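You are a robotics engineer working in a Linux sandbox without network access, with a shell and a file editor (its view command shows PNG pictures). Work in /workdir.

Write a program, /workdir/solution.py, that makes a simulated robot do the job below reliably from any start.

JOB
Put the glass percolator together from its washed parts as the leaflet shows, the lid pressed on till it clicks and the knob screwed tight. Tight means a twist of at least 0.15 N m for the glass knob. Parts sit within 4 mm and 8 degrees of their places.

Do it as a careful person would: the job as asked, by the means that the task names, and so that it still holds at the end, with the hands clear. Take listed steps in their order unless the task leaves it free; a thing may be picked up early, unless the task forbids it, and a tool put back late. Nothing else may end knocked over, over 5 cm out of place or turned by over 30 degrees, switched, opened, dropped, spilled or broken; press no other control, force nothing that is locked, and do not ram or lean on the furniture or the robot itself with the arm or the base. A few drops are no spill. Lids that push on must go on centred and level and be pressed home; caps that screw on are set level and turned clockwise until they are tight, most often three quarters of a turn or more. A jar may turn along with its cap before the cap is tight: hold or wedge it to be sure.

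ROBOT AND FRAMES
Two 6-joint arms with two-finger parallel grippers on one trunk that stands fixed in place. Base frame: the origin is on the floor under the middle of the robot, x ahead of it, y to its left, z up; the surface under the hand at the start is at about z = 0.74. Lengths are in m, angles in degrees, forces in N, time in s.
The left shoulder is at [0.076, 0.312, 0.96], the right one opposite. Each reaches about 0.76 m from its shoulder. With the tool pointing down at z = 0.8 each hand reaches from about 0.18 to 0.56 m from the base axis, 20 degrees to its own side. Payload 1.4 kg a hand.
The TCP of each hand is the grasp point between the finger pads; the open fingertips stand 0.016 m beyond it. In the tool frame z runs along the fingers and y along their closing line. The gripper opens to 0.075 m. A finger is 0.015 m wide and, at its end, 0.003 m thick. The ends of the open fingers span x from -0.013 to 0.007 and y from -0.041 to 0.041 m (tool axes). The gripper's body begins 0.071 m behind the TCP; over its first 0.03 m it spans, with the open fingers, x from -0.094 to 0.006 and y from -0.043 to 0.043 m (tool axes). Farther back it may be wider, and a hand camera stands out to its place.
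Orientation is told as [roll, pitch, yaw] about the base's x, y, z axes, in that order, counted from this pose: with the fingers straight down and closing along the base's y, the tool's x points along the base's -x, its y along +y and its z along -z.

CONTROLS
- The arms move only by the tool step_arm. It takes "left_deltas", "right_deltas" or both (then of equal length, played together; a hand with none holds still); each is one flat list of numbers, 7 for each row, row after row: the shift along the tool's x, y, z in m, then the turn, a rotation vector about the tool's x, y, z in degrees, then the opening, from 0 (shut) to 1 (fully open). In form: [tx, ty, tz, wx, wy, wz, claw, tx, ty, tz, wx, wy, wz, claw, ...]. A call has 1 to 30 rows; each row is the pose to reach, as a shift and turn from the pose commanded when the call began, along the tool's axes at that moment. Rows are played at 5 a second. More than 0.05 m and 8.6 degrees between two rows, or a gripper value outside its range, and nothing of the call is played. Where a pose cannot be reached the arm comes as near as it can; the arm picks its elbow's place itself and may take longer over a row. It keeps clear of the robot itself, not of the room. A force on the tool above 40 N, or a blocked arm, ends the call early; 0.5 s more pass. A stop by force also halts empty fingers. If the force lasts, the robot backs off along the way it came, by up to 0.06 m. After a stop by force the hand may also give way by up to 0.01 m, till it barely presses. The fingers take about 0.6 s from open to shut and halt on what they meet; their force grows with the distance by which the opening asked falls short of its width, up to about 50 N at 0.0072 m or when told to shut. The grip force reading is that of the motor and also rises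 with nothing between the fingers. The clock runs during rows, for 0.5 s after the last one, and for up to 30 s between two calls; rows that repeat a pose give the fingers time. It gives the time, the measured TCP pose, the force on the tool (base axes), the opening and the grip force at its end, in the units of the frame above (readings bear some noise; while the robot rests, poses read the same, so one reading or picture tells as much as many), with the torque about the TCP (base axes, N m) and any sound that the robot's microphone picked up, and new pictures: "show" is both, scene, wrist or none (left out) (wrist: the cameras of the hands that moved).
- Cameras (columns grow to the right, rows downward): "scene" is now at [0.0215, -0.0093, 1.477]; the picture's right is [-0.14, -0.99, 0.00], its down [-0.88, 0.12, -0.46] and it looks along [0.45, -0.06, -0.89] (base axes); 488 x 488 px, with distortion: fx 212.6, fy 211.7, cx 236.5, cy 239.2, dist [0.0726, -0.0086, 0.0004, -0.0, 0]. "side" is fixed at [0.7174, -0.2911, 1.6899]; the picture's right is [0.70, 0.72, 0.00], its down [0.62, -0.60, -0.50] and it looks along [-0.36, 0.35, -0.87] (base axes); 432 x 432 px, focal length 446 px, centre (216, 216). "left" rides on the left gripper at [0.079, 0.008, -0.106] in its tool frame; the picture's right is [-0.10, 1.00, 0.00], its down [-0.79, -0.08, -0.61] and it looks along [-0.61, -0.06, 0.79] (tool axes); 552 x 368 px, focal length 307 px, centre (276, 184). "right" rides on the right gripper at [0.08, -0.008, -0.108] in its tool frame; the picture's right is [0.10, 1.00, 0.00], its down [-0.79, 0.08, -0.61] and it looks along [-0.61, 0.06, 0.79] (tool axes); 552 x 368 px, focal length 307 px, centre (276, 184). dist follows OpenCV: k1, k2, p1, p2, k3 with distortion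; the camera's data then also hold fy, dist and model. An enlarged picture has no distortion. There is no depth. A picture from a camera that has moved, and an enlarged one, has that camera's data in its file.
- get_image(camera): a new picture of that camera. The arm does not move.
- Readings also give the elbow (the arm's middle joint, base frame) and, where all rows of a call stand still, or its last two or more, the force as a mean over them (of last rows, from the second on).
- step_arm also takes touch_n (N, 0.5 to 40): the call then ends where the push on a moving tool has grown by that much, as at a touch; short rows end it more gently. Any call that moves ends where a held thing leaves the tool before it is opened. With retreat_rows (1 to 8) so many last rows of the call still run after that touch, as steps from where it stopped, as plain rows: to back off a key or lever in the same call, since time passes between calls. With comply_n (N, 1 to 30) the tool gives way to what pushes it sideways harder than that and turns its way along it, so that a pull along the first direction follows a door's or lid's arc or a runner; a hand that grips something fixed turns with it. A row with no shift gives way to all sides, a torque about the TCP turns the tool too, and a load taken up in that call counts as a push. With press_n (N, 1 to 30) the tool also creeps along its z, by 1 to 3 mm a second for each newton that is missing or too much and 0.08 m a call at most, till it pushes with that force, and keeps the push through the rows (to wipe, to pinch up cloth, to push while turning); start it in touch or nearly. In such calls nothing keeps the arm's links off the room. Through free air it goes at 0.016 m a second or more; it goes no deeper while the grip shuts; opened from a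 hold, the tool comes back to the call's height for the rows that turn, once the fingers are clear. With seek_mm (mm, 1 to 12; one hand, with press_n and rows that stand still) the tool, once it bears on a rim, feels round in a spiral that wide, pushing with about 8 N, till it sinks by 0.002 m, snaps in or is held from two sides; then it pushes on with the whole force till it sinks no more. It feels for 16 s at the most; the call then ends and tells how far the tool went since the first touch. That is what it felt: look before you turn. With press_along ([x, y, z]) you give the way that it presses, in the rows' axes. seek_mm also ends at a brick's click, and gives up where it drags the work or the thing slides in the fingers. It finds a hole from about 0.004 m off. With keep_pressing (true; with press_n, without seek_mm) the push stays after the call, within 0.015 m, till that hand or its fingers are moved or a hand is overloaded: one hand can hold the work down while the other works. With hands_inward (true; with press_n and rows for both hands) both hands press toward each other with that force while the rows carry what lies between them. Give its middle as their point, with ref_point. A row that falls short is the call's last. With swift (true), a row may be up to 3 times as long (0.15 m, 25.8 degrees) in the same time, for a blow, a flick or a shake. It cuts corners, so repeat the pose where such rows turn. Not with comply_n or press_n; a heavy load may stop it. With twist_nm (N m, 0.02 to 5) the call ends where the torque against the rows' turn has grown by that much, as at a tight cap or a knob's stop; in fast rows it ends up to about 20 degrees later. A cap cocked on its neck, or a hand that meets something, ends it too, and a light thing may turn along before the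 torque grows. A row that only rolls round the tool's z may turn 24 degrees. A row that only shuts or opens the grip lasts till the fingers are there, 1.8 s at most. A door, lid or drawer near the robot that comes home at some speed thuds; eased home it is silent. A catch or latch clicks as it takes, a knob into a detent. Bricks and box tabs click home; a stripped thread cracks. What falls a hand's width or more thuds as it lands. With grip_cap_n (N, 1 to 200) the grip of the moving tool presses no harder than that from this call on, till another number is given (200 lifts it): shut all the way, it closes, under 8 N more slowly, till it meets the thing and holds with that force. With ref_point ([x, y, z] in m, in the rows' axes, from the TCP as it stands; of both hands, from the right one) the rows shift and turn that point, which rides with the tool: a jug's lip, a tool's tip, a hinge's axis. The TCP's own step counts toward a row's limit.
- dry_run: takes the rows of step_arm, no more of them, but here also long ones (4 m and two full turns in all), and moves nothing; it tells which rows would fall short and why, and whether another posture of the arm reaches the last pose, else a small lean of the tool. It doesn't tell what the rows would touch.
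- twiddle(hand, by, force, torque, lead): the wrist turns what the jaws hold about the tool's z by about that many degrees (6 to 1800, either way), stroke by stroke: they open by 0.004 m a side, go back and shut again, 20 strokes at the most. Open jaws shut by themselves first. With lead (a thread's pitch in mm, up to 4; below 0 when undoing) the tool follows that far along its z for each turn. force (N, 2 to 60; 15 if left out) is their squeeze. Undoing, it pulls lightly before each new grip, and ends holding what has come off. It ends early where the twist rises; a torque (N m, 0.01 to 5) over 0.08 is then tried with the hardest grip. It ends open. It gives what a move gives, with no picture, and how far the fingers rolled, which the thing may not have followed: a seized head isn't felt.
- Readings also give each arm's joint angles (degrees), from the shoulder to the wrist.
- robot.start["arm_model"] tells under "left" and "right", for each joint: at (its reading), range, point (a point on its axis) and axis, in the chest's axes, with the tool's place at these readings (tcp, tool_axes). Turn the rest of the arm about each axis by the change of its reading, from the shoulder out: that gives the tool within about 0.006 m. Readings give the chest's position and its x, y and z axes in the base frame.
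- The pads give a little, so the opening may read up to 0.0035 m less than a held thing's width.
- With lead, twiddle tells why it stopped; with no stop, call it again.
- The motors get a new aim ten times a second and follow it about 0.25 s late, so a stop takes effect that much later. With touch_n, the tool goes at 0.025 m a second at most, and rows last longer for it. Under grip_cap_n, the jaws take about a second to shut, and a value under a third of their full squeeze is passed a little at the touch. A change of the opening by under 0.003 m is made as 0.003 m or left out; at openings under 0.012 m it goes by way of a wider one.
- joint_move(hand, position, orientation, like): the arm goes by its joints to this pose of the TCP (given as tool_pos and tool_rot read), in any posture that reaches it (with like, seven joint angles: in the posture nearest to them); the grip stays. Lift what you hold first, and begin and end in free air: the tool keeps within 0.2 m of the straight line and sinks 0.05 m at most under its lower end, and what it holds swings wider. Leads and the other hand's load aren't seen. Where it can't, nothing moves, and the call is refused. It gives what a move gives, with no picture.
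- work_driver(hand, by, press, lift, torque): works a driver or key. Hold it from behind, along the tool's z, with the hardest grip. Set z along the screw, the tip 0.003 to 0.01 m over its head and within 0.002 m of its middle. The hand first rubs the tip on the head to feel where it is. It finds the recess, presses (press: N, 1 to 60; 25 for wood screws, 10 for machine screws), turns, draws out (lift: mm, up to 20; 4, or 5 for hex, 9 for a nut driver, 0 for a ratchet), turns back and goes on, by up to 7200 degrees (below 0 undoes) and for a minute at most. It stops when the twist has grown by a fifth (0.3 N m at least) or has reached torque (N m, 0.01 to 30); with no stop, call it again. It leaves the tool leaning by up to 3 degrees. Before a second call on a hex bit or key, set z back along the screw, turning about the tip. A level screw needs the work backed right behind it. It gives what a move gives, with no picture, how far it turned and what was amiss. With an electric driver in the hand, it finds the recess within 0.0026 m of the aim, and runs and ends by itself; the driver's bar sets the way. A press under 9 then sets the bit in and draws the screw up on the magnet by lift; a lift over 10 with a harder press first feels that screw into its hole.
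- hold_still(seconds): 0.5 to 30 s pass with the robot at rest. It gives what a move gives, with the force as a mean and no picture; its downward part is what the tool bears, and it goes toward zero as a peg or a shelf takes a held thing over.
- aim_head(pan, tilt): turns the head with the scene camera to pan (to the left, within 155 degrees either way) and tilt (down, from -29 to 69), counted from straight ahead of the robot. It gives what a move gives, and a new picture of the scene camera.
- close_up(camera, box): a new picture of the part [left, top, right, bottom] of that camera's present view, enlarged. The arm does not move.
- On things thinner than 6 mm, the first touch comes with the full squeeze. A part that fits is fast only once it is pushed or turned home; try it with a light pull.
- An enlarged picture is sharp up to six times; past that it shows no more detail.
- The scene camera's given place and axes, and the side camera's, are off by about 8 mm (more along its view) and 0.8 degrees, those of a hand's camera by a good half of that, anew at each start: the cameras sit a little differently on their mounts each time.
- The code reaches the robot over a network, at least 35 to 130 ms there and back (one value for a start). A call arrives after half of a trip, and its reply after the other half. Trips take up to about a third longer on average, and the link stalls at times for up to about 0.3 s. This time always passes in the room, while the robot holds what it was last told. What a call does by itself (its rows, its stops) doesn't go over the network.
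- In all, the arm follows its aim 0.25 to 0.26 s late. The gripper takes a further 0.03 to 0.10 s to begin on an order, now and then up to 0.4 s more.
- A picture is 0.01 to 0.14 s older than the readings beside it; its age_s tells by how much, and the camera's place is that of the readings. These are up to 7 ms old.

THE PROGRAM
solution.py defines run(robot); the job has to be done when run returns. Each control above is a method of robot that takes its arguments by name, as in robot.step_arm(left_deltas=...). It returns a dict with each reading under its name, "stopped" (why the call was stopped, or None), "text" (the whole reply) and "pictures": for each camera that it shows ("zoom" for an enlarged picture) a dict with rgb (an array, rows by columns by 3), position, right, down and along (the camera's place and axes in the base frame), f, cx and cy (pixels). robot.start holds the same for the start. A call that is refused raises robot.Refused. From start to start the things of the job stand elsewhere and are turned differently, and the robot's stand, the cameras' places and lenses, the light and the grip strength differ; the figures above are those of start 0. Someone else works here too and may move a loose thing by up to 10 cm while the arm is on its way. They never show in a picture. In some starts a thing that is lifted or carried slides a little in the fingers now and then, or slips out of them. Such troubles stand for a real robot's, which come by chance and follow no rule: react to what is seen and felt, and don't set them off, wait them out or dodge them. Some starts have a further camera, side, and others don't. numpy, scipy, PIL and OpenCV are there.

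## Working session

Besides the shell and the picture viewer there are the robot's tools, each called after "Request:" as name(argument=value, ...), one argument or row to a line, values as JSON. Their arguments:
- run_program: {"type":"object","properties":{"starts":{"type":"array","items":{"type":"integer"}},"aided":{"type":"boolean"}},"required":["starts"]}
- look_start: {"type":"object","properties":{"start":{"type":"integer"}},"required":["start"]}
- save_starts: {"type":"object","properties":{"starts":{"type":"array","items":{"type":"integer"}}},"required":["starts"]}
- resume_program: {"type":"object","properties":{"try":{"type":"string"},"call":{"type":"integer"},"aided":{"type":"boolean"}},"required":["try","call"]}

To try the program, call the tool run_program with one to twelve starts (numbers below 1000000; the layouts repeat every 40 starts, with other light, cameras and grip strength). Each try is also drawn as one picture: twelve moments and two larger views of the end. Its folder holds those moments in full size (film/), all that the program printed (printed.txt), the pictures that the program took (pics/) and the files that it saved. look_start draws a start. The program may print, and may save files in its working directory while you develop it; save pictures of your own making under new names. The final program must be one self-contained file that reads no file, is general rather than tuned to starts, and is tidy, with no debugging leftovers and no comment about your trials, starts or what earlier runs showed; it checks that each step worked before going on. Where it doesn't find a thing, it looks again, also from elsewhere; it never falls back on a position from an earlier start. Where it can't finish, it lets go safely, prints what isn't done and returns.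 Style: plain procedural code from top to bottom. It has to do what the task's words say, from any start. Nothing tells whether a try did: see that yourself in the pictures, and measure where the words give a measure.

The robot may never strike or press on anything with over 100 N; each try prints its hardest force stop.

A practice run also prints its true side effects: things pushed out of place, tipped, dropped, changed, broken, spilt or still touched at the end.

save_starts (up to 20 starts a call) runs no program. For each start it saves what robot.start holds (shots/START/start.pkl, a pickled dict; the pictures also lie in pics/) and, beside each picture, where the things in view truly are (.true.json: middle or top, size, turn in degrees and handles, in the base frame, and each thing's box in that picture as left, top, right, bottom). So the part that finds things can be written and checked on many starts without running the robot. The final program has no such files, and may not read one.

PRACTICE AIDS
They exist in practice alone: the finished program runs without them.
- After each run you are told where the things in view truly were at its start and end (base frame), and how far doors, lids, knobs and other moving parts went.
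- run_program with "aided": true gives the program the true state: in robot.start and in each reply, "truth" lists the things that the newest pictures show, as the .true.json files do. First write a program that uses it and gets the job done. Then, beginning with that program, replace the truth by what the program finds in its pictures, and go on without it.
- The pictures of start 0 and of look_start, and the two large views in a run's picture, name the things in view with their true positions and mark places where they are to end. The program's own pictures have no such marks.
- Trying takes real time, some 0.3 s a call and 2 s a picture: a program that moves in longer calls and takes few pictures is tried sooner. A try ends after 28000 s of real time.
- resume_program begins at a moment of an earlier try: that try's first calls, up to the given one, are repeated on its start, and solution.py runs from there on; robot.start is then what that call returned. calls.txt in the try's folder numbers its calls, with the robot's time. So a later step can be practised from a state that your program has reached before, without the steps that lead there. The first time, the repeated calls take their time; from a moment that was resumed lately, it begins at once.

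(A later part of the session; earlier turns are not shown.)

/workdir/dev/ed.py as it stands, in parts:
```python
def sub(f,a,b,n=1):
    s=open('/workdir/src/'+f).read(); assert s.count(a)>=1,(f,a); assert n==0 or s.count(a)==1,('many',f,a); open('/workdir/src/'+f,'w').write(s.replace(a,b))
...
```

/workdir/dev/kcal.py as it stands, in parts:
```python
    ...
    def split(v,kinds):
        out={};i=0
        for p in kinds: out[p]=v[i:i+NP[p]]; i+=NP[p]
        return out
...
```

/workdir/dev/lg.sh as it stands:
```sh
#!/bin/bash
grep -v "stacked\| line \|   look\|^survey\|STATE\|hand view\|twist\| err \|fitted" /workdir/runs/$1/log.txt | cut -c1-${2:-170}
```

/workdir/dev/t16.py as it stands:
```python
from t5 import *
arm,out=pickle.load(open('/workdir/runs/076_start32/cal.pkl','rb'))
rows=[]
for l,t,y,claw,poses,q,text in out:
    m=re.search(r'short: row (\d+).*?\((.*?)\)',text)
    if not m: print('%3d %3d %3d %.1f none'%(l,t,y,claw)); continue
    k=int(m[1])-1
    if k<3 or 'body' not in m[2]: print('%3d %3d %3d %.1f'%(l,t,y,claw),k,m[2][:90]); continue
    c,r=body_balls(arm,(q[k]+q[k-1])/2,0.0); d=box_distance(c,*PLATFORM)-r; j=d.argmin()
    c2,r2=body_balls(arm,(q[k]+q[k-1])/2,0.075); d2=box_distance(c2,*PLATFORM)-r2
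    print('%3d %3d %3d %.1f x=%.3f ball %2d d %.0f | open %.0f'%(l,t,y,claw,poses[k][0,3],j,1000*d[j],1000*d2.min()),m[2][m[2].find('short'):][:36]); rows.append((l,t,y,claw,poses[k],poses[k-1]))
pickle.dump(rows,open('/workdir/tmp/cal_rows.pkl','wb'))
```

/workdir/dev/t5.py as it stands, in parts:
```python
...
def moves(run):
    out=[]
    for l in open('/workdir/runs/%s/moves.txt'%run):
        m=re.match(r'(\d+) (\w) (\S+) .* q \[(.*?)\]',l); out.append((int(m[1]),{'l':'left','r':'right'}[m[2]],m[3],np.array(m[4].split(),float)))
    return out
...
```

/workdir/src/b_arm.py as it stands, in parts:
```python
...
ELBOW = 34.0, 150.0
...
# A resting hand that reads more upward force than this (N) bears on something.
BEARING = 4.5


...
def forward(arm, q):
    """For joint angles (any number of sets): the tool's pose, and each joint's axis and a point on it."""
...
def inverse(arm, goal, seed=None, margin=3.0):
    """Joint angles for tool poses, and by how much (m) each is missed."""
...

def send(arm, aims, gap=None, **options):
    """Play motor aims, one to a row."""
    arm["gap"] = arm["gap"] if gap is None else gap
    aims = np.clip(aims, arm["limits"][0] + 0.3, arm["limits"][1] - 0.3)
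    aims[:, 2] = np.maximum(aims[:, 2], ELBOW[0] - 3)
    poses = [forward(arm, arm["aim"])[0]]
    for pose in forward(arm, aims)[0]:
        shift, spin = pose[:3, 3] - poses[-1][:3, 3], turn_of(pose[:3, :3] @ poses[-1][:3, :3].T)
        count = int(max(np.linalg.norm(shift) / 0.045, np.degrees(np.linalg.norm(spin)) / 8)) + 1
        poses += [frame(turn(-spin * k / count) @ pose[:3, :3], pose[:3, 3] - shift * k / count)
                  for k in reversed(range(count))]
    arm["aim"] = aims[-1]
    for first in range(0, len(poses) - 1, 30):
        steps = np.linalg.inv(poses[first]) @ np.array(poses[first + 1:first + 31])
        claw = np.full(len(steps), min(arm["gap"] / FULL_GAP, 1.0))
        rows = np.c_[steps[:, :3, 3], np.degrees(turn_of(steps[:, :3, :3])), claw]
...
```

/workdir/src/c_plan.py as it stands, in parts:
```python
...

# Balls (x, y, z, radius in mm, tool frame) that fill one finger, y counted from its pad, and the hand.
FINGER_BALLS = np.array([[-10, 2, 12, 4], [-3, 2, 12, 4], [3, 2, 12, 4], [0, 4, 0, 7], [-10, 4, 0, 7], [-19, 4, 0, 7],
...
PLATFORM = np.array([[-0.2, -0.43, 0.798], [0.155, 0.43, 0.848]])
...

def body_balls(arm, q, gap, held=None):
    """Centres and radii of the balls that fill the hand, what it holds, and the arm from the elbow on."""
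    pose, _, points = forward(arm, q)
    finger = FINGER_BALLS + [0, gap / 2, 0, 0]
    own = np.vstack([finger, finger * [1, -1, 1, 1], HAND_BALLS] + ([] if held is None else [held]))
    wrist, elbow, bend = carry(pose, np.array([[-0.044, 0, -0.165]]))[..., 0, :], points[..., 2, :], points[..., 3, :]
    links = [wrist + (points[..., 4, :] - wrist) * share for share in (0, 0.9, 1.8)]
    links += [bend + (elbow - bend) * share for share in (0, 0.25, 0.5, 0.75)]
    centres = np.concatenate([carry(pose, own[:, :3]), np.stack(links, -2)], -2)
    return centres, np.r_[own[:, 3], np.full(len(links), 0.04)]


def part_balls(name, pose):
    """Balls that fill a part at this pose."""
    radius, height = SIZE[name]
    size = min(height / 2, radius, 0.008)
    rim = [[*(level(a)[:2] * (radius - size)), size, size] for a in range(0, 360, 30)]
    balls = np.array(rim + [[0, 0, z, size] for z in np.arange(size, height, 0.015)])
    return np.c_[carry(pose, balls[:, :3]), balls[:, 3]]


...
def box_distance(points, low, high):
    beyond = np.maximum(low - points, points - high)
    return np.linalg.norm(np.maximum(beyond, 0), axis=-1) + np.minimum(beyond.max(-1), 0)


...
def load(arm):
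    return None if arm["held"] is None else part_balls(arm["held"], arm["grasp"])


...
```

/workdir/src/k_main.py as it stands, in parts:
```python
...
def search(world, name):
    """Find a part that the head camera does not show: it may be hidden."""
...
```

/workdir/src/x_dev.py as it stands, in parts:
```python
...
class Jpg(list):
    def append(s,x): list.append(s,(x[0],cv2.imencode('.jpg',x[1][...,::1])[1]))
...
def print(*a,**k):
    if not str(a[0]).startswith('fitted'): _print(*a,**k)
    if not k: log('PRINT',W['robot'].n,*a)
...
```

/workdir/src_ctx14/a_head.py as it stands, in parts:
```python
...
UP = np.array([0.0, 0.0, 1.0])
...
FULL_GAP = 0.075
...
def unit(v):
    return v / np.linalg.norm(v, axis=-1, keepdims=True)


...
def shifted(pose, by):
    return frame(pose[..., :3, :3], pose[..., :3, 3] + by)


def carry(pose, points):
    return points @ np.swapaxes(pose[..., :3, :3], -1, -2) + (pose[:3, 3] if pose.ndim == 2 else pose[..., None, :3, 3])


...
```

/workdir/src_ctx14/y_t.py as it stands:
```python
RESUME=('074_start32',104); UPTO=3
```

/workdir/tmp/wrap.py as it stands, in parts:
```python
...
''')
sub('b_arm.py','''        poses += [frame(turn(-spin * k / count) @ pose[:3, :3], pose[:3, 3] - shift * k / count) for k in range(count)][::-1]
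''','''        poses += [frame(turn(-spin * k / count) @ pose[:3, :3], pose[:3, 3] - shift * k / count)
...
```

```bash
cd /workdir/dev; cat t5.py | head -30; cat > t18.py <<'E'
from t5 import *
import glob
for s,c in [(72,191),(72,267),(192,126),(392,181),(392,224),(392,267),(312,172),(352,141),(432,155)]:
    w=pickle.load(open(sorted(glob.glob('/workdir/runs/081_start%d/state_*.pkl'%s))[0],'rb'))[0]
    L=[l for l in open('/workdir/runs/081_start%d/moves.txt'%s) if l.startswith('%d '%c)][0]
    arm=w['arms']['left' if L.split()[1]=='l' else 'right']; arm['drift']=np.eye(4)
    aim,q=[np.array(x.split(),float) for x in re.findall(r'(?:aim|q) \[(.*?)\]',L)]
    out=[]
    for t in (0,0.25,0.5,0.75,1):
        qq=q+t*(aim-q); c2,r2=body_balls(arm,qq,0.075); d=box_distance(c2,*PLATFORM)-r2
        out.append('%s d %.0f b%d'%((1000*forward(arm,qq)[0][:3,3]).round(),1000*d.min(),d.argmin()))
    print(s,c,re.search(r'tcp (\[.*?\])',L)[1],' | '.join(out))
E
python3 t18.py; python3 t16.py | head -70
```

```text
from rt import *
from PIL import Image
import rt
def shot_of(run,n):
    calls=[int(l.split()[0]) for l in open('/workdir/runs/%s/calls.txt'%run) if 'close_up' in l]
    fs=sorted(glob.glob('/workdir/runs/%s/pics/*_zoom.json'%run),key=lambda f:int(os.path.basename(f).split('_')[0])); calls=calls[len(calls)-len(fs):]
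    f=fs[calls.index(n)]; d=json.load(open(f)); d['rgb']=np.array(Image.open(f[:-4]+'png').convert('RGB')); return d
def moves(run):
    out=[]
    for l in open('/workdir/runs/%s/moves.txt'%run):
        m=re.match(r'(\d+) (\w) (\S+) .* q \[(.*?)\]',l); out.append((int(m[1]),{'l':'left','r':'right'}[m[2]],m[3],np.array(m[4].split(),float)))
    return out
def arm_at(run,n,gap):
    st=sorted((int(re.findall(r'state_(\d+)',f)[0]),f) for f in glob.glob('/workdir/runs/%s/state_*.pkl'%run))
    w,tr,_,_=pickle.load(open([f for k,f in st if k<=n][-1],'rb'))
    mv=[m for m in moves(run) if m[0]<n][-1]; arm=w['arms'][mv[1]]; arm['q']=mv[3]; arm['opening']=gap
    return w,tr,arm
def overlay(m,pose,pic,txt):
    pts,uv,normal,seen=outline(m,pose,pic); seen&=in_view(pic,pts,uv); im=(255*(pic["rgb"]/255.)**0.8).astype(np.uint8)
    if seen.any():
        off,st=edge_offsets(pic,uv[seen],normal[seen],2)
        for (u,v),o,s in zip(uv[seen],off,st): cv2.circle(im,(int(u*16),int(v*16)),18,(0,255,0) if s>0.4 and abs(o)<1 else (255,0,255),-1,cv2.LINE_AA,4)
    im=np.ascontiguousarray(im[::-1,::-1]); cv2.putText(im,txt,(4,18),0,0.6,(255,255,0),2); return im
def rests(name,pic,at,aside=0.03):
    out=[]
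    for tilt in (0,*TIPPED[name][0]):
        yaws=range(0,180 if name==SPRING else 360,5 if name==STEM else 10)
        poses=[resting(name,at,yaw,tilt) for yaw in (yaws if tilt%180 else [0])]
        if name==SPRING: poses=[e for p in poses for e in spun(p,(0,90,180,270))]
        out.append((tilt,locate(MODELS[name],poses,pic,aside,0 if tilt%180 else 0.02,12 if tilt%180 else 4,spin=30 if name==SPRING else 0.01)))
72 191 [191.8 -31.  833.1] [184. -26. 829.] d 10 b2 | [181. -26. 817.] d 7 b2 | [178. -25. 806.] d 5 b2 | [175. -26. 794.] d 2 b3 | [171. -26. 783.] d 0 b6
72 267 [196.9  20.1 770.5] [189.  12. 768.] d 12 b36 | [188.  12. 764.] d 8 b36 | [188.  13. 760.] d 4 b36 | [187.  14. 757.] d 0 b36 | [186.  15. 753.] d -3 b36
192 126 [187.9 -22.6 826.5] [181. -23. 822.] d 8 b19 | [179. -23. 811.] d 5 b19 | [176. -23. 800.] d 2 b22 | [173. -24. 790.] d -1 b22 | [170. -25. 780.] d -5 b22
392 181 [192.2 -26.8 821.1] [187. -22. 825.] d 13 b2 | [184. -22. 817.] d 10 b2 | [181. -21. 810.] d 7 b2 | [178. -21. 803.] d 5 b2 | [174. -21. 796.] d 2 b3
392 224 [192.6 -25.4 816.8] [187. -21. 821.] d 13 b15 | [184. -21. 815.] d 10 b15 | [181. -21. 809.] d 7 b15 | [178. -21. 804.] d 5 b16 | [175. -22. 798.] d 2 b16
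392 267 [193.  -26.4 818. ] [187. -22. 821.] d 13 b2 | [184. -22. 815.] d 10 b2 | [181. -22. 809.] d 7 b2 | [178. -22. 803.] d 6 b2 | [175. -22. 796.] d 2 b3
312 172 [196.8 -24.6 815.5] [188. -23. 817.] d 13 b2 | [184. -23. 810.] d 10 b2 | [181. -22. 803.] d 7 b2 | [177. -22. 796.] d 4 b3 | [173. -22. 790.] d 3 b6
352 141 [181.3 -18.1 802.1] [185. -22. 803.] d 11 b2 | [182. -21. 798.] d 9 b3 | [179. -21. 794.] d 7 b3 | [177. -21. 789.] d 6 b3 | [174. -21. 784.] d 3 b6
432 155 [189.2 -23.3 815.3] [188. -20. 819.] d 13 b2 | [185. -20. 814.] d 10 b2 | [182. -20. 808.] d 7 b2 | [179. -21. 803.] d 6 b2 | [177. -21. 797.] d 4 b3
 20 180  67 0.0 x=0.198 ball 31 d 32 | open 4 short by 0.005 m and 0.0 degrees; no
 20 180  67 1.0 x=0.198 ball 31 d 32 | open 4 short by 0.005 m and 0.0 degrees; no
 10   0   0 0.0 1 row 2: the arm would meet the robot's body; short by 0.006 m and 0.0 degrees; no clear pos
 10   0   0 1.0 1 row 2: the arm would meet the robot's body; short by 0.006 m and 0.0 degrees; no clear pos
 20 180   0 0.0 x=0.154 ball 22 d 9 | open 9 short by 0.006 m and 0.0 degrees; no
 20 180   0 1.0 x=0.154 ball 22 d 9 | open 9 short by 0.006 m and 0.0 degrees; no
  0   0   0 0.0 x=0.166 ball 30 d 3 | open 3 short by 0.005 m and 0.0 degrees; no
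  0   0   0 1.0 x=0.166 ball 30 d 3 | open 3 short by 0.005 m and 0.0 degrees; no
  0   0  90 0.0 x=0.222 ball 27 d 19 | open 6 short by 0.005 m and 0.0 degrees; no
  0   0  90 1.0 x=0.222 ball 27 d 19 | open 6 short by 0.005 m and 0.0 degrees; no
 35 120 110 0.0 x=0.222 ball 27 d 33 | open 8 short by 0.004 m and 0.0 degrees; no
 35 120 110 1.0 x=0.222 ball 27 d 33 | open 8 short by 0.004 m and 0.0 degrees; no
 28 124 -32 0.0 x=0.186 ball 30 d 28 | open 11 short by 0.004 m and 0.0 degrees; no
  0 265 -33 1.0 x=0.198 ball 36 d 11 | open 11 short by 0.004 m and 0.0 degrees; no
 13 161 -34 0.5 x=0.186 ball 30 d 24 | open 7 short by 0.006 m and 0.0 degrees; no
  5 220  82 0.0 x=0.218 ball 31 d 23 | open 7 short by 0.005 m and 0.0 degrees; no
 17 299 146 0.5 1 row 2: the arm would meet the robot's body; short by 0.063 m and 0.0 degrees; no clear pos
  6 233  59 0.5 x=0.214 ball 31 d 27 | open 12 short by 0.004 m and 0.0 degrees; no
 13 176 129 0.0 2 row 3: the arm would meet the robot's body; short by 0.004 m and 0.0 degrees; no clear pos
 16 197  21 1.0 x=0.178 ball  6 d 24 | open 12 short by 0.003 m and 0.0 degrees; no
 26 141  34 0.0 x=0.182 ball 36 d 9 | open 6 short by 0.005 m and 0.0 degrees; no
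 10 209 -24 1.0 x=0.182 ball 36 d 18 | open 9 short by 0.004 m and 0.0 degrees; no
  2 140 -11 1.0 x=0.174 ball 30 d 9 | open 7 short by 0.007 m and 0.0 degrees; no
 18 107 -22 0.0 x=0.186 ball 35 d 19 | open 12 short by 0.003 m and 0.0 degrees; no
 26 131  87 1.0 x=0.202 ball 31 d 26 | open 2 short by 0.007 m and 0.0 degrees; no
 42 147 -19 0.0 x=0.162 ball 19 d 19 | open 10 short by 0.004 m and 0.0 degrees; no
 22 162  77 1.0 x=0.198 ball 31 d 31 | open 2 short by 0.005 m and 0.0 degrees; no
  5 234 136 1.0 1 row 2: the arm would meet the robot's body; short by 0.04 m and 0.0 degrees; no clear post
 24 166 136 1.0 x=0.234 ball 12 d 29 | open 6 short by 0.007 m and 0.0 degrees; no
  3 142  41 1.0 x=0.202 ball 36 d 12 | open 10 short by 0.006 m and 0.0 degrees; no
 25 122   5 1.0 x=0.166 ball 35 d 13 | open 7 short by 0.004 m and 0.0 degrees; no
 39 114 -16 1.0 x=0.166 ball 35 d 8 | open 8 short by 0.005 m and 0.0 degrees; no
 25 129  38 0.5 x=0.194 ball 36 d 2 | open 2 short by 0.004 m and 0.0 degrees; no
 28 290  30 1.0 x=0.202 ball 36 d 4 | open 4 short by 0.004 m and 0.0 degrees; no
 18 278 -31 0.0 2 row 3: the arm would meet the robot's body; short by 0.005 m and 0.0 degrees; no clear pos
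 16  78  83 0.0 x=0.226 ball 31 d 20 | open 9 short by 0.004 m and 0.0 degrees; no
 12 228 139 1.0 1 row 2: the arm would meet the robot's body; short by 0.027 m and 0.0 degrees; no clear pos
 19 177 145 1.0 x=0.246 ball 12 d 28 | open 8 short by 0.005 m and 0.0 degrees; no
 13 124 123 1.0 2 row 3: the arm would meet the robot's body; short by 0.008 m and 0.0 degrees; no clear pos
 14 103 127 1.0 1 row 2: the arm would meet the robot's body; short by 0.028 m and 0.0 degrees; no clear pos
  6 220  95 1.0 x=0.226 ball 27 d 23 | open 7 short by 0.005 m and 0.0 degrees; no
 17 278  66 0.0 x=0.222 ball 31 d 23 | open 12 short by 0.004 m and 0.0 degrees; no
 26 106  59 1.0 x=0.210 ball 36 d 6 | open 6 short by 0.003 m and 0.0 degrees; no
  4 295  68 0.5 x=0.222 ball 31 d 24 | open 12 short by 0.004 m and 0.0 degrees; no
  0 245 145 0.5 1 row 2: the arm would meet the robot's body; short by 0.043 m and 0.0 degrees; no clear pos
 14 105  87 0.5 x=0.218 ball 31 d 21 | open 6 short by 0.006 m and 0.0 degrees; no
  8 198  74 1.0 x=0.214 ball 31 d 28 | open 9 short by 0.004 m and 0.0 degrees; no
  3 179 101 1.0 x=0.234 ball 27 d 22 | open 7 short by 0.006 m and 0.0 degrees; no
  7 153 -28 1.0 x=0.186 ball 30 d 20 | open 8 short by 0.006 m and 0.0 degrees; no
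  3 154 125 1.0 1 row 2: the arm would meet the robot's body; short by 0.032 m and 0.0 degrees; no clear pos
 21 279 105 1.0 2 row 3: the arm would meet the robot's body; short by 0.004 m and 0.0 degrees; no clear pos
  5  77 -26 1.0 x=0.194 ball 36 d 12 | open 12 short by 0.005 m and 0.0 degrees; no
 30 136  95 0.0 x=0.198 ball 31 d 26 | open -0 short by 0.006 m and 0.0 degrees; no
 20 181 110 0.0 x=0.222 ball 27 d 28 | open 6 short by 0.007 m and 0.0 degrees; no
 26 107 113 0.0 x=0.242 ball 27 d 29 | open 7 short by 0.006 m and 0.0 degrees; no
 21 297  -5 0.0 1 row 2: the arm would meet the robot's body; short by 0.016 m and 0.0 degrees; no clear pos
 37 151  21 0.0 x=0.170 ball 36 d 21 | open 8 short by 0.005 m and 0.0 degrees; no
 10 146  39 1.0 x=0.194 ball 36 d 14 | open 9 short by 0.006 m and 0.0 degrees; no
 24  87  37 0.0 x=0.242 ball 36 d -1 | open -1 short by 0.005 m and 0.0 degrees; no
 19 295 145 1.0 1 row 2: the arm would meet the robot's body; short by 0.065 m and 0.0 degrees; no clear pos
  3 174  41 0.5 x=0.202 ball 36 d 14 | open 11 short by 0.005 m and 0.0 degrees; no
 19 200 -16 0.0 x=0.170 ball 19 d 18 | open 6 short by 0.006 m and 0.0 degrees; no
 44 144  -7 0.0 x=0.146 ball 22 d 10 | open 8 short by 0.004 m and 0.0 degrees; no
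  5 234  13 1.0 x=0.178 ball 31 d 14 | open 10 short by 0.004 m and 0.0 degrees; no
  7 221  28 0.0 x=0.190 ball 36 d 21 | open 11 short by 0.004 m and 0.0 degrees; no
 14 286  -2 0.0 x=0.174 ball 36 d 0 | open 0 short by 0.005 m and 0.0 degrees; no
  1  99 127 0.5 1 row 2: the arm would meet the robot's body; short by 0.042 m and 0.0 degrees; no clear pos
  0 231  96 0.5 x=0.230 ball 27 d 20 | open 6 short by 0.006 m and 0.0 degrees; no
 25 154 148 0.0 x=0.238 ball 12 d 25 | open 6 short by 0.007 m and 0.0 degrees; no
  6 135  96 1.0 x=0.226 ball 27 d 22 | open 7 short by 0.005 m and 0.0 degrees; noException ignored on flushing sys.stdout:
BrokenPipeError: [Errno 32] Broken pipe
```

```bash
cd /workdir; cp -r src src_ctx15; cd dev; cat ed.py; cat > e.py <<'E'
from ed import *
a=open('/workdir/src/c_plan.py').read()
i=a.index('# Balls (x, y, z'); j=a.index('BOARD = ')
consts=a[i:j]; a=a[:i]+a[j:]
i=a.index('def body_balls'); j=a.index('def part_balls')
f=a[i:j]; a=a[:i]+a[j:]
open('/workdir/src/c_plan.py','w').write(a)
sub('b_arm.py','BEARING = 4.5\n','BEARING = 4.5\n'+consts)
sub('b_arm.py','def send(arm, aims',f+'''def kept_off(arm, aims):
    """The robot cuts a move short that is aimed too near its platform, so such aims are shifted away from that."""
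    for _ in range(2):
        centres, radii = body_balls(arm, aims, FULL_GAP)
        centres = carry(np.linalg.inv(arm["drift"]), centres)
        away = centres - np.clip(centres, *PLATFORM) + 1e-6 * UP
        lack = np.maximum(0.012 + radii - np.linalg.norm(away, axis=-1), 0)
        near = lack.any(1)
        if near.any():
            by = (unit(away) * lack[..., None])[near, lack[near].argmax(1)]
            aims[near] = inverse(arm, shifted(forward(arm, aims[near])[0], by), aims[near], 0.3)[0]
    return aims


def send(arm, aims''')
sub('b_arm.py','''    for pose in forward(arm, aims)[0]:
''','''    for pose in forward(arm, kept_off(arm, aims))[0]:
''')
E
python3 e.py; grep -n "kept_off" -A3 ../src/b_arm.py | tail -8
```

```text
def sub(f,a,b,n=1):
    s=open('/workdir/src/'+f).read(); assert s.count(a)>=1,(f,a); assert n==0 or s.count(a)==1,('many',f,a); open('/workdir/src/'+f,'w').write(s.replace(a,b))
def fn(f,name,new):
    """replace a top-level function"""
    import re
    s=open('/workdir/src/'+f).read(); m=re.search(r'^def %s\(.*?(?=^\S|\Z)'%name,s,re.S|re.M); assert m,(f,name)
    tail='\n\n\n' if m.end()<len(s) else '\n'
    open('/workdir/src/'+f,'w').write(s[:m.start()]+(new.strip('\n')+tail if new.strip() else '')+s[m.end():])
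115-    """The robot cuts a move short that is aimed too near its platform, so such aims are shifted away from that."""
116-    for _ in range(2):
117-        centres, radii = body_balls(arm, aims, FULL_GAP)
--
134:    for pose in forward(arm, kept_off(arm, aims))[0]:
135-        shift, spin = pose[:3, 3] - poses[-1][:3, 3], turn_of(pose[:3, :3] @ poses[-1][:3, :3].T)
136-        count = int(max(np.linalg.norm(shift) / 0.045, np.degrees(np.linalg.norm(spin)) / 8)) + 1
137-        poses += [frame(turn(-spin * k / count) @ pose[:3, :3], pose[:3, 3] - shift * k / count)
```

```bash
cd /workdir/dev; cat > e.py <<'E'
from ed import *
sub('b_arm.py','''    aims[:, 2] = np.maximum(aims[:, 2], ELBOW[0] - 3)
''','''    aims[:, 2] = np.maximum(aims[:, 2], ELBOW[0] - 3)
    aims = kept_off(arm, aims)
''')
sub('b_arm.py','forward(arm, kept_off(arm, aims))[0]','forward(arm, aims)[0]')
E
python3 e.py; cd ..; echo "UPTO=3; MOST_TROUBLES=5" > src/y_t.py; dev/b.sh x_dev.py y_t.py
```

```text
(no output)
```

Request:
run_program(
  starts=[72,192,392,232,272,112],
  aided=true,
)

```text
start 72: the program ran to its end; ended at 557 s after 307 calls; force stops 0; side effects: none; picture: runs/082_start72/film.png
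truly, at the start (base frame, m): percolator pot middle [0.318, -0.036, 0.806], turned 91.0 degrees; pump stem middle [0.404, 0.142, 0.811], turned -138.0 degrees; basket spring middle [0.385, 0.317, 0.749], turned -78.0 degrees; brass collar middle [0.185, -0.02, 0.744], turned 16.0 degrees; coffee basket middle [0.473, -0.031, 0.758], turned -11.0 degrees; mesh filter middle [0.44, -0.142, 0.75], turned 137.0 degrees; spreader plate middle [0.45, 0.315, 0.748], turned -82.0 degrees; sealing ring middle [0.241, 0.261, 0.762], turned -124.0 degrees; pot lid middle [0.29, -0.277, 0.756], turned -125.0 degrees; glass knob middle [0.635, -0.191, 0.754], turned -36.0 degrees; draining board middle [0.269, 0.302, 0.75], turned -124.0 degrees; leaflet middle [0.687, 0.083, 0.873], turned -106.0 degrees
truly, at the end (base frame, m): percolator pot middle [0.357, -0.041, 0.806], turned 93.0 degrees; pump stem middle [0.358, -0.054, 0.815], turned 169.0 degrees; basket spring middle [0.358, -0.054, 0.811], turned -146.0 degrees; brass collar middle [0.185, -0.02, 0.744], turned 16.0 degrees; coffee basket middle [0.473, -0.031, 0.758], turned -11.0 degrees; mesh filter middle [0.44, -0.142, 0.75], turned 137.0 degrees; spreader plate middle [0.45, 0.315, 0.748], turned -82.0 degrees; sealing ring middle [0.241, 0.261, 0.762], turned -124.0 degrees; pot lid middle [0.29, -0.277, 0.756], turned -125.0 degrees; glass knob middle [0.635, -0.191, 0.754], turned -36.0 degrees; draining board middle [0.269, 0.302, 0.75], turned -124.0 degrees
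brass collar: the brass collar is not where it was
brass collar: the brass collar is not where it was
brass collar: the brass collar is not where it was
brass collar: the right arm stopped: out of reach
brass collar: no hand can take the brass collar where it is
giving up: the brass collar could not be fitted
not done: brass collar, coffee basket, mesh filter, spreader plate, pot lid, sealing ring, glass knob
END 489s [('stem', 4, 0), ('spring', 62, 0), ('collar', 0, 0), ('basket', 0, 0), ('filter', 0, 0), ('plate', 0, 0), ('lid', 0, 0), ('ring', 20, 0), ('knob', 0, 0)]

start 192: the program ran to its end; ended at 608 s after 300 calls; force stops 0; side effects: none; picture: runs/082_start192/film.png
truly, at the start (base frame, m): percolator pot middle [0.318, -0.036, 0.806], turned 91.0 degrees; pump stem middle [0.404, 0.142, 0.811], turned -138.0 degrees; basket spring middle [0.385, 0.317, 0.749], turned -78.0 degrees; brass collar middle [0.185, -0.02, 0.744], turned 16.0 degrees; coffee basket middle [0.473, -0.032, 0.758], turned -11.0 degrees; mesh filter middle [0.439, -0.142, 0.75], turned 137.0 degrees; spreader plate middle [0.45, 0.315, 0.748], turned -82.0 degrees; sealing ring middle [0.241, 0.261, 0.762], turned -124.0 degrees; pot lid middle [0.29, -0.277, 0.756], turned -125.0 degrees; glass knob middle [0.635, -0.191, 0.754], turned -37.0 degrees; draining board middle [0.269, 0.302, 0.75], turned -124.0 degrees
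truly, at the end (base frame, m): percolator pot middle [0.325, -0.035, 0.806], turned 90.0 degrees; pump stem middle [0.324, -0.047, 0.815], turned 166.0 degrees; basket spring middle [0.325, -0.047, 0.811], turned -158.0 degrees; brass collar middle [0.185, -0.02, 0.744], turned 16.0 degrees; coffee basket middle [0.473, -0.032, 0.758], turned -11.0 degrees; mesh filter middle [0.439, -0.142, 0.75], turned 137.0 degrees; spreader plate middle [0.45, 0.315, 0.748], turned -82.0 degrees; sealing ring middle [0.241, 0.261, 0.762], turned -124.0 degrees; pot lid middle [0.29, -0.277, 0.756], turned -125.0 degrees; glass knob middle [0.635, -0.191, 0.754], turned -37.0 degrees; draining board middle [0.269, 0.302, 0.75], turned -124.0 degrees
brass collar: the right arm stopped: out of reach
brass collar: the brass collar is not where it was
brass collar: no hand can take the brass collar where it is
brass collar: no hand can take the brass collar where it is
brass collar: no hand can take the brass collar where it is
giving up: the brass collar could not be fitted
not done: brass collar, coffee basket, mesh filter, spreader plate, pot lid, sealing ring, glass knob
END 542s [('stem', 4, 0), ('spring', 62, 0), ('collar', 0, 0), ('basket', 0, 0), ('filter', 0, 0), ('plate', 0, 0), ('lid', 0, 0), ('ring', 20, 0), ('knob', 0, 0)]

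start 392: the program ran to its end; ended at 502 s after 305 calls; force stops 0; side effects: none; picture: runs/082_start392/film.png
truly, at the start (base frame, m): percolator pot middle [0.318, -0.036, 0.806], turned 91.0 degrees; pump stem middle [0.404, 0.142, 0.811], turned -138.0 degrees; brass collar middle [0.185, -0.02, 0.744], turned 16.0 degrees; coffee basket middle [0.473, -0.031, 0.758], turned -11.0 degrees; mesh filter middle [0.44, -0.142, 0.75], turned 137.0 degrees; spreader plate middle [0.45, 0.315, 0.748], turned -82.0 degrees; sealing ring middle [0.241, 0.261, 0.762], turned -124.0 degrees; pot lid middle [0.29, -0.277, 0.756], turned -125.0 degrees; glass knob middle [0.635, -0.191, 0.754], turned -36.0 degrees; draining board middle [0.269, 0.302, 0.75], turned -124.0 degrees
truly, at the end (base frame, m): percolator pot middle [0.356, -0.039, 0.806], turned 92.0 degrees; pump stem middle [0.356, -0.053, 0.815], turned 170.0 degrees; basket spring middle [0.355, -0.053, 0.811], turned -142.0 degrees; brass collar middle [0.356, -0.053, 0.824], turned 102.0 degrees; coffee basket middle [0.473, -0.031, 0.758], turned -11.0 degrees; mesh filter middle [0.44, -0.142, 0.75], turned 137.0 degrees; spreader plate middle [0.45, 0.315, 0.748], turned -82.0 degrees; sealing ring middle [0.241, 0.261, 0.762], turned -124.0 degrees; pot lid middle [0.29, -0.277, 0.756], turned -125.0 degrees; glass knob middle [0.635, -0.191, 0.754], turned -36.0 degrees; draining board middle [0.269, 0.302, 0.75], turned -124.0 degrees
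brass collar: the brass collar is not where it was
brass collar: the brass collar is not where it was
giving up: upto
not done: coffee basket, mesh filter, spreader plate, pot lid, sealing ring, glass knob
END 479s [('stem', 4, 0), ('spring', 62, 0), ('collar', 80, 0), ('basket', 0, 0), ('filter', 0, 0), ('plate', 0, 0), ('lid', 0, 0), ('ring', 20, 0), ('knob', 0, 0)]

start 232: the program ran to its end; ended at 680 s after 332 calls; force stops 0; side effects: none; picture: runs/082_start232/film.png
truly, at the start (base frame, m): percolator pot middle [0.318, -0.036, 0.806], turned 91.0 degrees; pump stem middle [0.404, 0.142, 0.811], turned -138.0 degrees; basket spring middle [0.385, 0.317, 0.749], turned -78.0 degrees; brass collar middle [0.185, -0.02, 0.744], turned 16.0 degrees; coffee basket middle [0.473, -0.032, 0.758], turned -11.0 degrees; mesh filter middle [0.439, -0.142, 0.75], turned 137.0 degrees; spreader plate middle [0.45, 0.315, 0.748], turned -82.0 degrees; sealing ring middle [0.241, 0.261, 0.762], turned -124.0 degrees; pot lid middle [0.29, -0.277, 0.756], turned -125.0 degrees; glass knob middle [0.635, -0.191, 0.754], turned -37.0 degrees; draining board middle [0.269, 0.302, 0.75], turned -124.0 degrees; leaflet middle [0.687, 0.083, 0.873], turned -106.0 degrees
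truly, at the end (base frame, m): percolator pot middle [0.323, -0.037, 0.806], turned 91.0 degrees; pump stem middle [0.323, -0.05, 0.815], turned 167.0 degrees; basket spring middle [0.323, -0.05, 0.811], turned -161.0 degrees; brass collar middle [0.185, -0.02, 0.744], turned 16.0 degrees; coffee basket middle [0.473, -0.032, 0.758], turned -11.0 degrees; mesh filter middle [0.439, -0.142, 0.75], turned 137.0 degrees; spreader plate middle [0.45, 0.315, 0.748], turned -82.0 degrees; sealing ring middle [0.241, 0.261, 0.762], turned -124.0 degrees; pot lid middle [0.29, -0.277, 0.756], turned -125.0 degrees; glass knob middle [0.635, -0.191, 0.754], turned -37.0 degrees; draining board middle [0.269, 0.302, 0.75], turned -124.0 degrees
brass collar: the right arm stopped: out of reach
brass collar: no hand can take the brass collar where it is
brass collar: no hand can take the brass collar where it is
brass collar: no hand can take the brass collar where it is
brass collar: no hand can take the brass collar where it is
giving up: the brass collar could not be fitted
not done: brass collar, coffee basket, mesh filter, spreader plate, pot lid, sealing ring, glass knob
END 611s [('stem', 4, 0), ('spring', 62, 0), ('collar', 0, 0), ('basket', 0, 0), ('filter', 0, 0), ('plate', 0, 0), ('lid', 0, 0), ('ring', 20, 0), ('knob', 0, 0)]

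start 272: the program ran to its end; ended at 582 s after 262 calls; force stops 0; side effects: none; picture: runs/082_start272/film.png
truly, at the start (base frame, m): percolator pot middle [0.318, -0.036, 0.806], turned 91.0 degrees; pump stem middle [0.404, 0.142, 0.811], turned -138.0 degrees; basket spring middle [0.385, 0.317, 0.749], turned -78.0 degrees; coffee basket middle [0.473, -0.032, 0.758], turned -11.0 degrees; mesh filter middle [0.439, -0.142, 0.75], turned 137.0 degrees; spreader plate middle [0.45, 0.315, 0.748], turned -82.0 degrees; sealing ring middle [0.241, 0.261, 0.762], turned -124.0 degrees; pot lid middle [0.29, -0.277, 0.756], turned -125.0 degrees; glass knob middle [0.635, -0.191, 0.754], turned -37.0 degrees; draining board middle [0.269, 0.302, 0.75], turned -124.0 degrees
truly, at the end (base frame, m): percolator pot middle [0.318, -0.036, 0.806], turned 91.0 degrees; pump stem middle [0.318, -0.05, 0.815], turned 169.0 degrees; basket spring middle [0.318, -0.05, 0.811], turned -146.0 degrees; brass collar middle [0.185, -0.02, 0.744], turned 16.0 degrees; coffee basket middle [0.473, -0.032, 0.758], turned -11.0 degrees; mesh filter middle [0.439, -0.142, 0.75], turned 137.0 degrees; spreader plate middle [0.45, 0.315, 0.748], turned -82.0 degrees; sealing ring middle [0.241, 0.261, 0.762], turned -124.0 degrees; pot lid middle [0.29, -0.277, 0.756], turned -125.0 degrees; glass knob middle [0.635, -0.191, 0.754], turned -37.0 degrees; draining board middle [0.269, 0.302, 0.75], turned -124.0 degrees
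brass collar: the brass collar is not where it was
brass collar: the right arm stopped: out of reach
brass collar: no hand can take the brass collar where it is
brass collar: no hand can take the brass collar where it is
brass collar: no hand can take the brass collar where it is
giving up: the brass collar could not be fitted
not done: brass collar, coffee basket, mesh filter, spreader plate, pot lid, sealing ring, glass knob
END 548s [('stem', 4, 0), ('spring', 62, 0), ('collar', 0, 0), ('basket', 0, 0), ('filter', 0, 0), ('plate', 0, 0), ('lid', 0, 0), ('ring', 20, 0), ('knob', 0, 0)]

start 112: the program ran to its end; ended at 473 s after 236 calls; force stops 0; side effects: none; picture: runs/082_start112/film.png
truly, at the start (base frame, m): percolator pot middle [0.318, -0.036, 0.806], turned 91.0 degrees; pump stem middle [0.404, 0.142, 0.811], turned -138.0 degrees; basket spring middle [0.385, 0.317, 0.749], turned -78.0 degrees; brass collar middle [0.185, -0.02, 0.744], turned 16.0 degrees; coffee basket middle [0.473, -0.032, 0.758], turned -11.0 degrees; mesh filter middle [0.439, -0.142, 0.75], turned 137.0 degrees; spreader plate middle [0.45, 0.315, 0.748], turned -82.0 degrees; sealing ring middle [0.241, 0.261, 0.762], turned -124.0 degrees; pot lid middle [0.29, -0.277, 0.756], turned -125.0 degrees; glass knob middle [0.635, -0.191, 0.754], turned -37.0 degrees; draining board middle [0.269, 0.302, 0.75], turned -124.0 degrees; leaflet middle [0.687, 0.083, 0.873], turned -106.0 degrees
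truly, at the end (base frame, m): percolator pot middle [0.321, -0.038, 0.806], turned 91.0 degrees; pump stem middle [0.321, -0.05, 0.815], turned 167.0 degrees; brass collar middle [0.185, -0.02, 0.744], turned 16.0 degrees; coffee basket middle [0.473, -0.032, 0.758], turned -11.0 degrees; mesh filter middle [0.439, -0.142, 0.75], turned 137.0 degrees; spreader plate middle [0.45, 0.315, 0.748], turned -82.0 degrees; sealing ring middle [0.241, 0.261, 0.762], turned -124.0 degrees; pot lid middle [0.29, -0.277, 0.756], turned -125.0 degrees; glass knob middle [0.635, -0.191, 0.754], turned -37.0 degrees; draining board middle [0.269, 0.302, 0.75], turned -124.0 degrees
brass collar: the brass collar is not where it was
brass collar: the right arm stopped: out of reach
brass collar: no hand can take the brass collar where it is
brass collar: no hand can take the brass collar where it is
brass collar: no hand can take the brass collar where it is
giving up: the brass collar could not be fitted
not done: brass collar, coffee basket, mesh filter, spreader plate, pot lid, sealing ring, glass knob
END 494s [('stem', 4, 0), ('spring', 62, 0), ('collar', 0, 0), ('basket', 0, 0), ('filter', 0, 0), ('plate', 0, 0), ('lid', 0, 0), ('ring', 20, 0), ('knob', 0, 0)]
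```

```bash
cd /workdir; for s in 72 192 232 272 112 392; do echo "== $s"; dev/lg.sh 082_start$s 200 | sed -n '11,$p' | grep -v "tipped brass" | grep -v -E "spring|not done|END|peak" | head -14; done
```

```text
== 72
PRINT 104 brass collar: the brass collar is not where it was
  105 trouble collar  true-pot [-133.21   27.8 ] z 0 tilt 0 F [-1.  1. -1.]
  118 route collar cost=0.52 left=0.0 yaw=-60.0 pitch=-22.0 goal=0.0
PRINT 122 brass collar: the brass collar is not where it was
  123 trouble collar  true-pot [-133.21   27.8 ] z 0 tilt 0 F [ 0. -0.  0.]
  160 route pot slide=7.95 left=0.0 shift=[36.92 -9.   -0.  ]
  172 rim pot  true-pot [0. 0.] z 0 tilt 0 F [ 0. -2.  0.]
  MOVED 176 percolator pot [0.318, -0.034, 0.806] [0.357, -0.041, 0.806] 93.0 93.0 0
  176 slid pot  true-pot [0. 0.] z 0 tilt 0 F [-1. -0. -0.]
  179 route collar cost=8.73 left=0.0 yaw=0.0 pitch=10.0 goal=[ 0.25  0.06  0.74 60.   10.  ]
PRINT 181 brass collar: the brass collar is not where it was
  182 trouble collar  true-pot [-172.62   32.78] z 0 tilt 0 F [ 1. -0.  0.]
  215 route collar cost=10.0 left=0.0 yaw=15.0 pitch=10.0 goal=[ 0.25  0.06  0.74 60.   10.  ]
  !! 268 None ["right hand out of reach, approached as far as the arm can: row 1 (row 1: the arm would meet the robot's body; short by 0.013 m and 3.0 degrees)"]
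== 192
  112 route collar cost=12.55 left=0.0 yaw=-15.0 pitch=0.0 goal=[ 0.37 -0.21  0.74 15.    0.  ]
  !! 157 None ["right hand out of reach, approached as far as the arm can: row 1 (row 1: the arm would meet the robot's body; short by 0.006 m and 1.0 degrees)"]
PRINT 157 brass collar: the right arm stopped: out of reach
  MOVED 158 percolator pot [0.318, -0.036, 0.806] [0.325, -0.035, 0.806] 91.0 90.0 0
  158 trouble collar  true-pot [-140.    26.8] z 0 tilt 0 F [-2. -2.  1.]
  173 route collar cost=3.44 left=1.0 yaw=-30.0 pitch=-10.0 goal=0.0
PRINT 178 brass collar: the brass collar is not where it was
  179 trouble collar  true-pot [-140.    26.8] z 0 tilt 0 F [ 0. -0.  0.]
PRINT 217 brass collar: no hand can take the brass collar where it is
  218 trouble collar  true-pot [-140.    26.8] z 0 tilt 0 F [-0. -0. -0.]
PRINT 256 brass collar: no hand can take the brass collar where it is
  257 trouble collar  true-pot [-140.    26.8] z 0 tilt 0 F [-0. -1. -0.]
PRINT 295 brass collar: no hand can take the brass collar where it is
  296 trouble collar  true-pot [-140.    26.8] z 0 tilt 0 F [ 1.  0. -1.]
== 232
  120 route collar cost=12.39 left=0.0 yaw=-15.0 pitch=0.0 goal=[ 0.37 -0.21  0.74 15.    0.  ]
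  !! 178 None ["right hand out of reach, approached as far as the arm can: row 1 (row 1: the arm would meet the robot's body; short by 0.003 m and 0.0 degrees)"]
PRINT 178 brass collar: the right arm stopped: out of reach
  MOVED 179 percolator pot [0.318, -0.036, 0.806] [0.323, -0.037, 0.806] 91.0 91.0 0
  179 trouble collar  true-pot [-138.21   28.8 ] z 0 tilt 0 F [-2. -2.  1.]
PRINT 216 brass collar: no hand can take the brass collar where it is
  217 trouble collar  true-pot [-138.21   28.8 ] z 0 tilt 0 F [ 0. -1.  0.]
PRINT 253 brass collar: no hand can take the brass collar where it is
  254 trouble collar  true-pot [-138.21   28.8 ] z 0 tilt 0 F [-0.  1. -0.]
PRINT 290 brass collar: no hand can take the brass collar where it is
  291 trouble collar  true-pot [-138.21   28.8 ] z 0 tilt 0 F [ 0. -1.  1.]
PRINT 327 brass collar: no hand can take the brass collar where it is
  328 trouble collar  true-pot [-138.21   28.8 ] z 0 tilt 0 F [-1. -1. -0.]
== 272
  116 route collar cost=12.46 left=0.0 yaw=-15.0 pitch=0.0 goal=[ 0.37 -0.21  0.74 15.    0.  ]
PRINT 122 brass collar: the brass collar is not where it was
  123 trouble collar  F [ 0.  0. -1.]
  154 route collar cost=12.99 left=0.0 yaw=30.0 pitch=10.0 goal=[ 0.4  -0.24  0.74 15.   10.  ]
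  !! 162 None ["right hand out of reach, approached as far as the arm can: row 9 (row 9: the arm would meet the robot's body; short by 0.014 m and 0.0 degrees)"]
PRINT 162 brass collar: the right arm stopped: out of reach
  163 trouble collar  true-pot [-133.21   27.8 ] z 0 tilt 0 F [-2.  2. 25.]
PRINT 183 brass collar: no hand can take the brass collar where it is
  184 trouble collar  true-pot [-133.21   27.8 ] z 0 tilt 0 F [-1. -0.  1.]
PRINT 220 brass collar: no hand can take the brass collar where it is
  221 trouble collar  true-pot [-133.21   27.8 ] z 0 tilt 0 F [-0. -1.  0.]
PRINT 257 brass collar: no hand can take the brass collar where it is
  258 trouble collar  true-pot [-133.21   27.8 ] z 0 tilt 0 F [ 1. -0. -2.]
== 112
  98 route collar cost=4.59 left=1.0 yaw=-30.0 pitch=0.0 goal=[  0.37   0.21   0.74 -15.     0.  ]
PRINT 102 brass collar: the brass collar is not where it was
  103 trouble collar  true-pot [-133.21   27.8 ] z 0 tilt 0 F [ 0. -0. -1.]
  141 route collar cost=12.85 left=0.0 yaw=-15.0 pitch=0.0 goal=[ 0.37 -0.21  0.74 15.    0.  ]
  !! 151 None ["right hand out of reach, approached as far as the arm can: row 7 (row 7: the arm would meet the robot's body; short by 0.03 m and 0.0 degrees)"]
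PRINT 151 brass collar: the right arm stopped: out of reach
  152 trouble collar  true-pot [-136.21   29.8 ] z 0 tilt 0 F [-5. -1. 23.]
PRINT 174 brass collar: no hand can take the brass collar where it is
  175 trouble collar  true-pot [-136.21   29.8 ] z 0 tilt 0 F [ 0. -1.  1.]
PRINT 194 brass collar: no hand can take the brass collar where it is
  195 trouble collar  true-pot [-136.21   29.8 ] z 0 tilt 0 F [-0.  1.  0.]
PRINT 231 brass collar: no hand can take the brass collar where it is
  232 trouble collar  true-pot [-136.21   29.8 ] z 0 tilt 0 F [-0. -0.  0.]
== 392
  108 route collar cost=4.53 left=1.0 yaw=-30.0 pitch=0.0 goal=[0.37 0.3  0.74 0.   0.  ]
PRINT 112 brass collar: the brass collar is not where it was
  113 trouble collar  true-pot [-133.21   27.8 ] z 0 tilt 0 F [ 0.  1. -0.]
  126 route collar cost=4.01 left=0.0 yaw=-30.0 pitch=-10.0 goal=0.0
PRINT 131 brass collar: the brass collar is not where it was
  132 trouble collar  true-pot [-133.21   27.8 ] z 0 tilt 0 F [-2. -2. -1.]
  170 route pot slide=7.66 left=0.0 shift=[37.73 -4.54 -0.  ]
  185 rim pot  true-pot [0. 0.] z 0 tilt 0 F [2. 1. 0.]
  MOVED 189 percolator pot [0.318, -0.036, 0.807] [0.356, -0.039, 0.806] 91.0 92.0 0
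  189 slid pot  true-pot [0. 0.] z 0 tilt 0 F [-1.  0.  1.]
  192 route collar cost=9.78 left=0.0 yaw=0.0 pitch=10.0 goal=[ 0.37 -0.24  0.74 15.   10.  ]
  swung brass collar s0.03 axis [-0.27 -0.04  0.96]
  249 picked collar grasp=[-3.38  0.3  18.03] open=19.5 pitch=13.52 roll=-2.33 true-pot [-170.41   27.79] z 44 tilt 1 | bel [-170.27   21.59   43.54] F [ 0. -0.  0.]
  253 down collar  true-pot [  10.59 -186.21] z 0 tilt 4 | bel [   9.68 -189.87    1.45] F [-2. -1.  3.]
```

```bash
cd /workdir/dev; cat rt.py | head -60; cat t17.py
```

```text
from sv import *
use('j_route.py')
import sv
def note(*a,**k): global LAST; LAST=k
class R: pass
def make(s):
    r=R(); r.start=pickle.load(open('/workdir/shots/%d/start.pkl'%s,'rb')); T={}
    for f in glob.glob('/workdir/shots/%d/pics/*.true.json'%s):
        for t in json.load(open(f))['things']: T[t['name']]=t
    arms={h:new_arm(r,h) for h in HANDS}
    for h,o in zip(HANDS,HANDS[::-1]): arms[h]['other']=arms[o]; ready_arm(arms[h])
    if s in logs(): w=world_of(s)[0]
    else: w={'stack':{},'boxes':[],'spots':np.array([[x, y, TABLE] for x in np.arange(0.3, 0.55, 0.03) for y in np.arange(-0.48, 0.5, 0.03)])}
    w['arms']=arms; w['margin']=0.014; w['failed']=[]; w['rough']=set(); w['not at']=[]; w['parts']={n:tpose(T,n) for n in SIZE}; w['board']=tpose(T,'draining board')
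    if T[SPRING]['tilt']>45: w['parts'][SPRING]=resting(SPRING,np.r_[T[SPRING]['centre'][:2],TABLE],{22:35,26:135}[s],90)
    return w
if __name__=='__main__':
  if len(sys.argv)==1: print({n:[round(release_height(n,p),3) for p in PLACE_PITCHES] for n in ORDER[:6]})
  for s in (list(map(int,sys.argv[1:])) or range(28)):
    w=make(s); out=[]; t=time.time()
    for n in ORDER:
        o=n.split()[1][:3]+':'
        for k in range(4):
            try:
                c,*mv=route(w,n); LAST={'cost':c}
                if c==np.inf:
                    c,*p=drag_plan(w,n)
                    if c==np.inf: raise Trouble()
                    sh=p[-1]; o+='DRAG%s%d,%d,%s>'%(p[0]['hand'][0],p[1],p[2],sh[:2]); w['parts'][n]=shifted(w['parts'][n],sh); continue
                arm,yaw,pitch,goal=mv
            except Trouble as e: o+='FAIL'; break
            o+='%s%d(%.0f)'%(arm['hand'][0],pitch,LAST['cost'])
            if goal is None: break
            o+='>'
            w['parts'][n]=upright(goal[0]) if w['parts'][n][2,2]>0.9 or goal[2]!=pitch else resting(n,goal[0],goal[1],90)
        del w['parts'][n]; w['stack'][n]=np.eye(4); out.append(o)
    print('%2d'%s,'%.0fs'%(time.time()-t),' '.join(out),flush=True)
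from t5 import *
for run,st in (('074_start32',104),('080_start72',None),('080_start192',None),('080_start112',None)):
  f=sorted(glob.glob('/workdir/runs/%s/state_*.pkl'%run),key=lambda f:int(re.findall(r'state_(\d+)',f)[0]))[2]
  w=pickle.load(open(f,'rb'))[0]; w['margin']=0.014; w['pot slid']=False
  print(run,pot_axis(w)*1000,[(1000*(carry(a['drift'],np.array([0.19,-0.02,0.82]))-[0.19,-0.02,0.82])).round(0) for a in w['arms'].values()])
  for at in ([0.185,-0.021],[0.177,-0.02]):
    w['parts'][COLLAR]=upright(np.r_[at,TABLE]); t=time.time()
    print(' ',at,route(w,COLLAR)[0],drag_plan(w,COLLAR)[0],end=' '); p=slide_plan(w,COLLAR); print(p[0],end=' ')
    if p[0]<np.inf:
        after=dict(w,parts={**w['parts'],POT:shifted(w['parts'][POT],p[3])}); d=route(after,COLLAR); print(p[1]['hand'],p[3]*1000,d[0],d[0]<np.inf and (d[1]['hand'],d[2],d[3]),end=' ')
    print('%.0fs'%(time.time()-t),flush=True)
```

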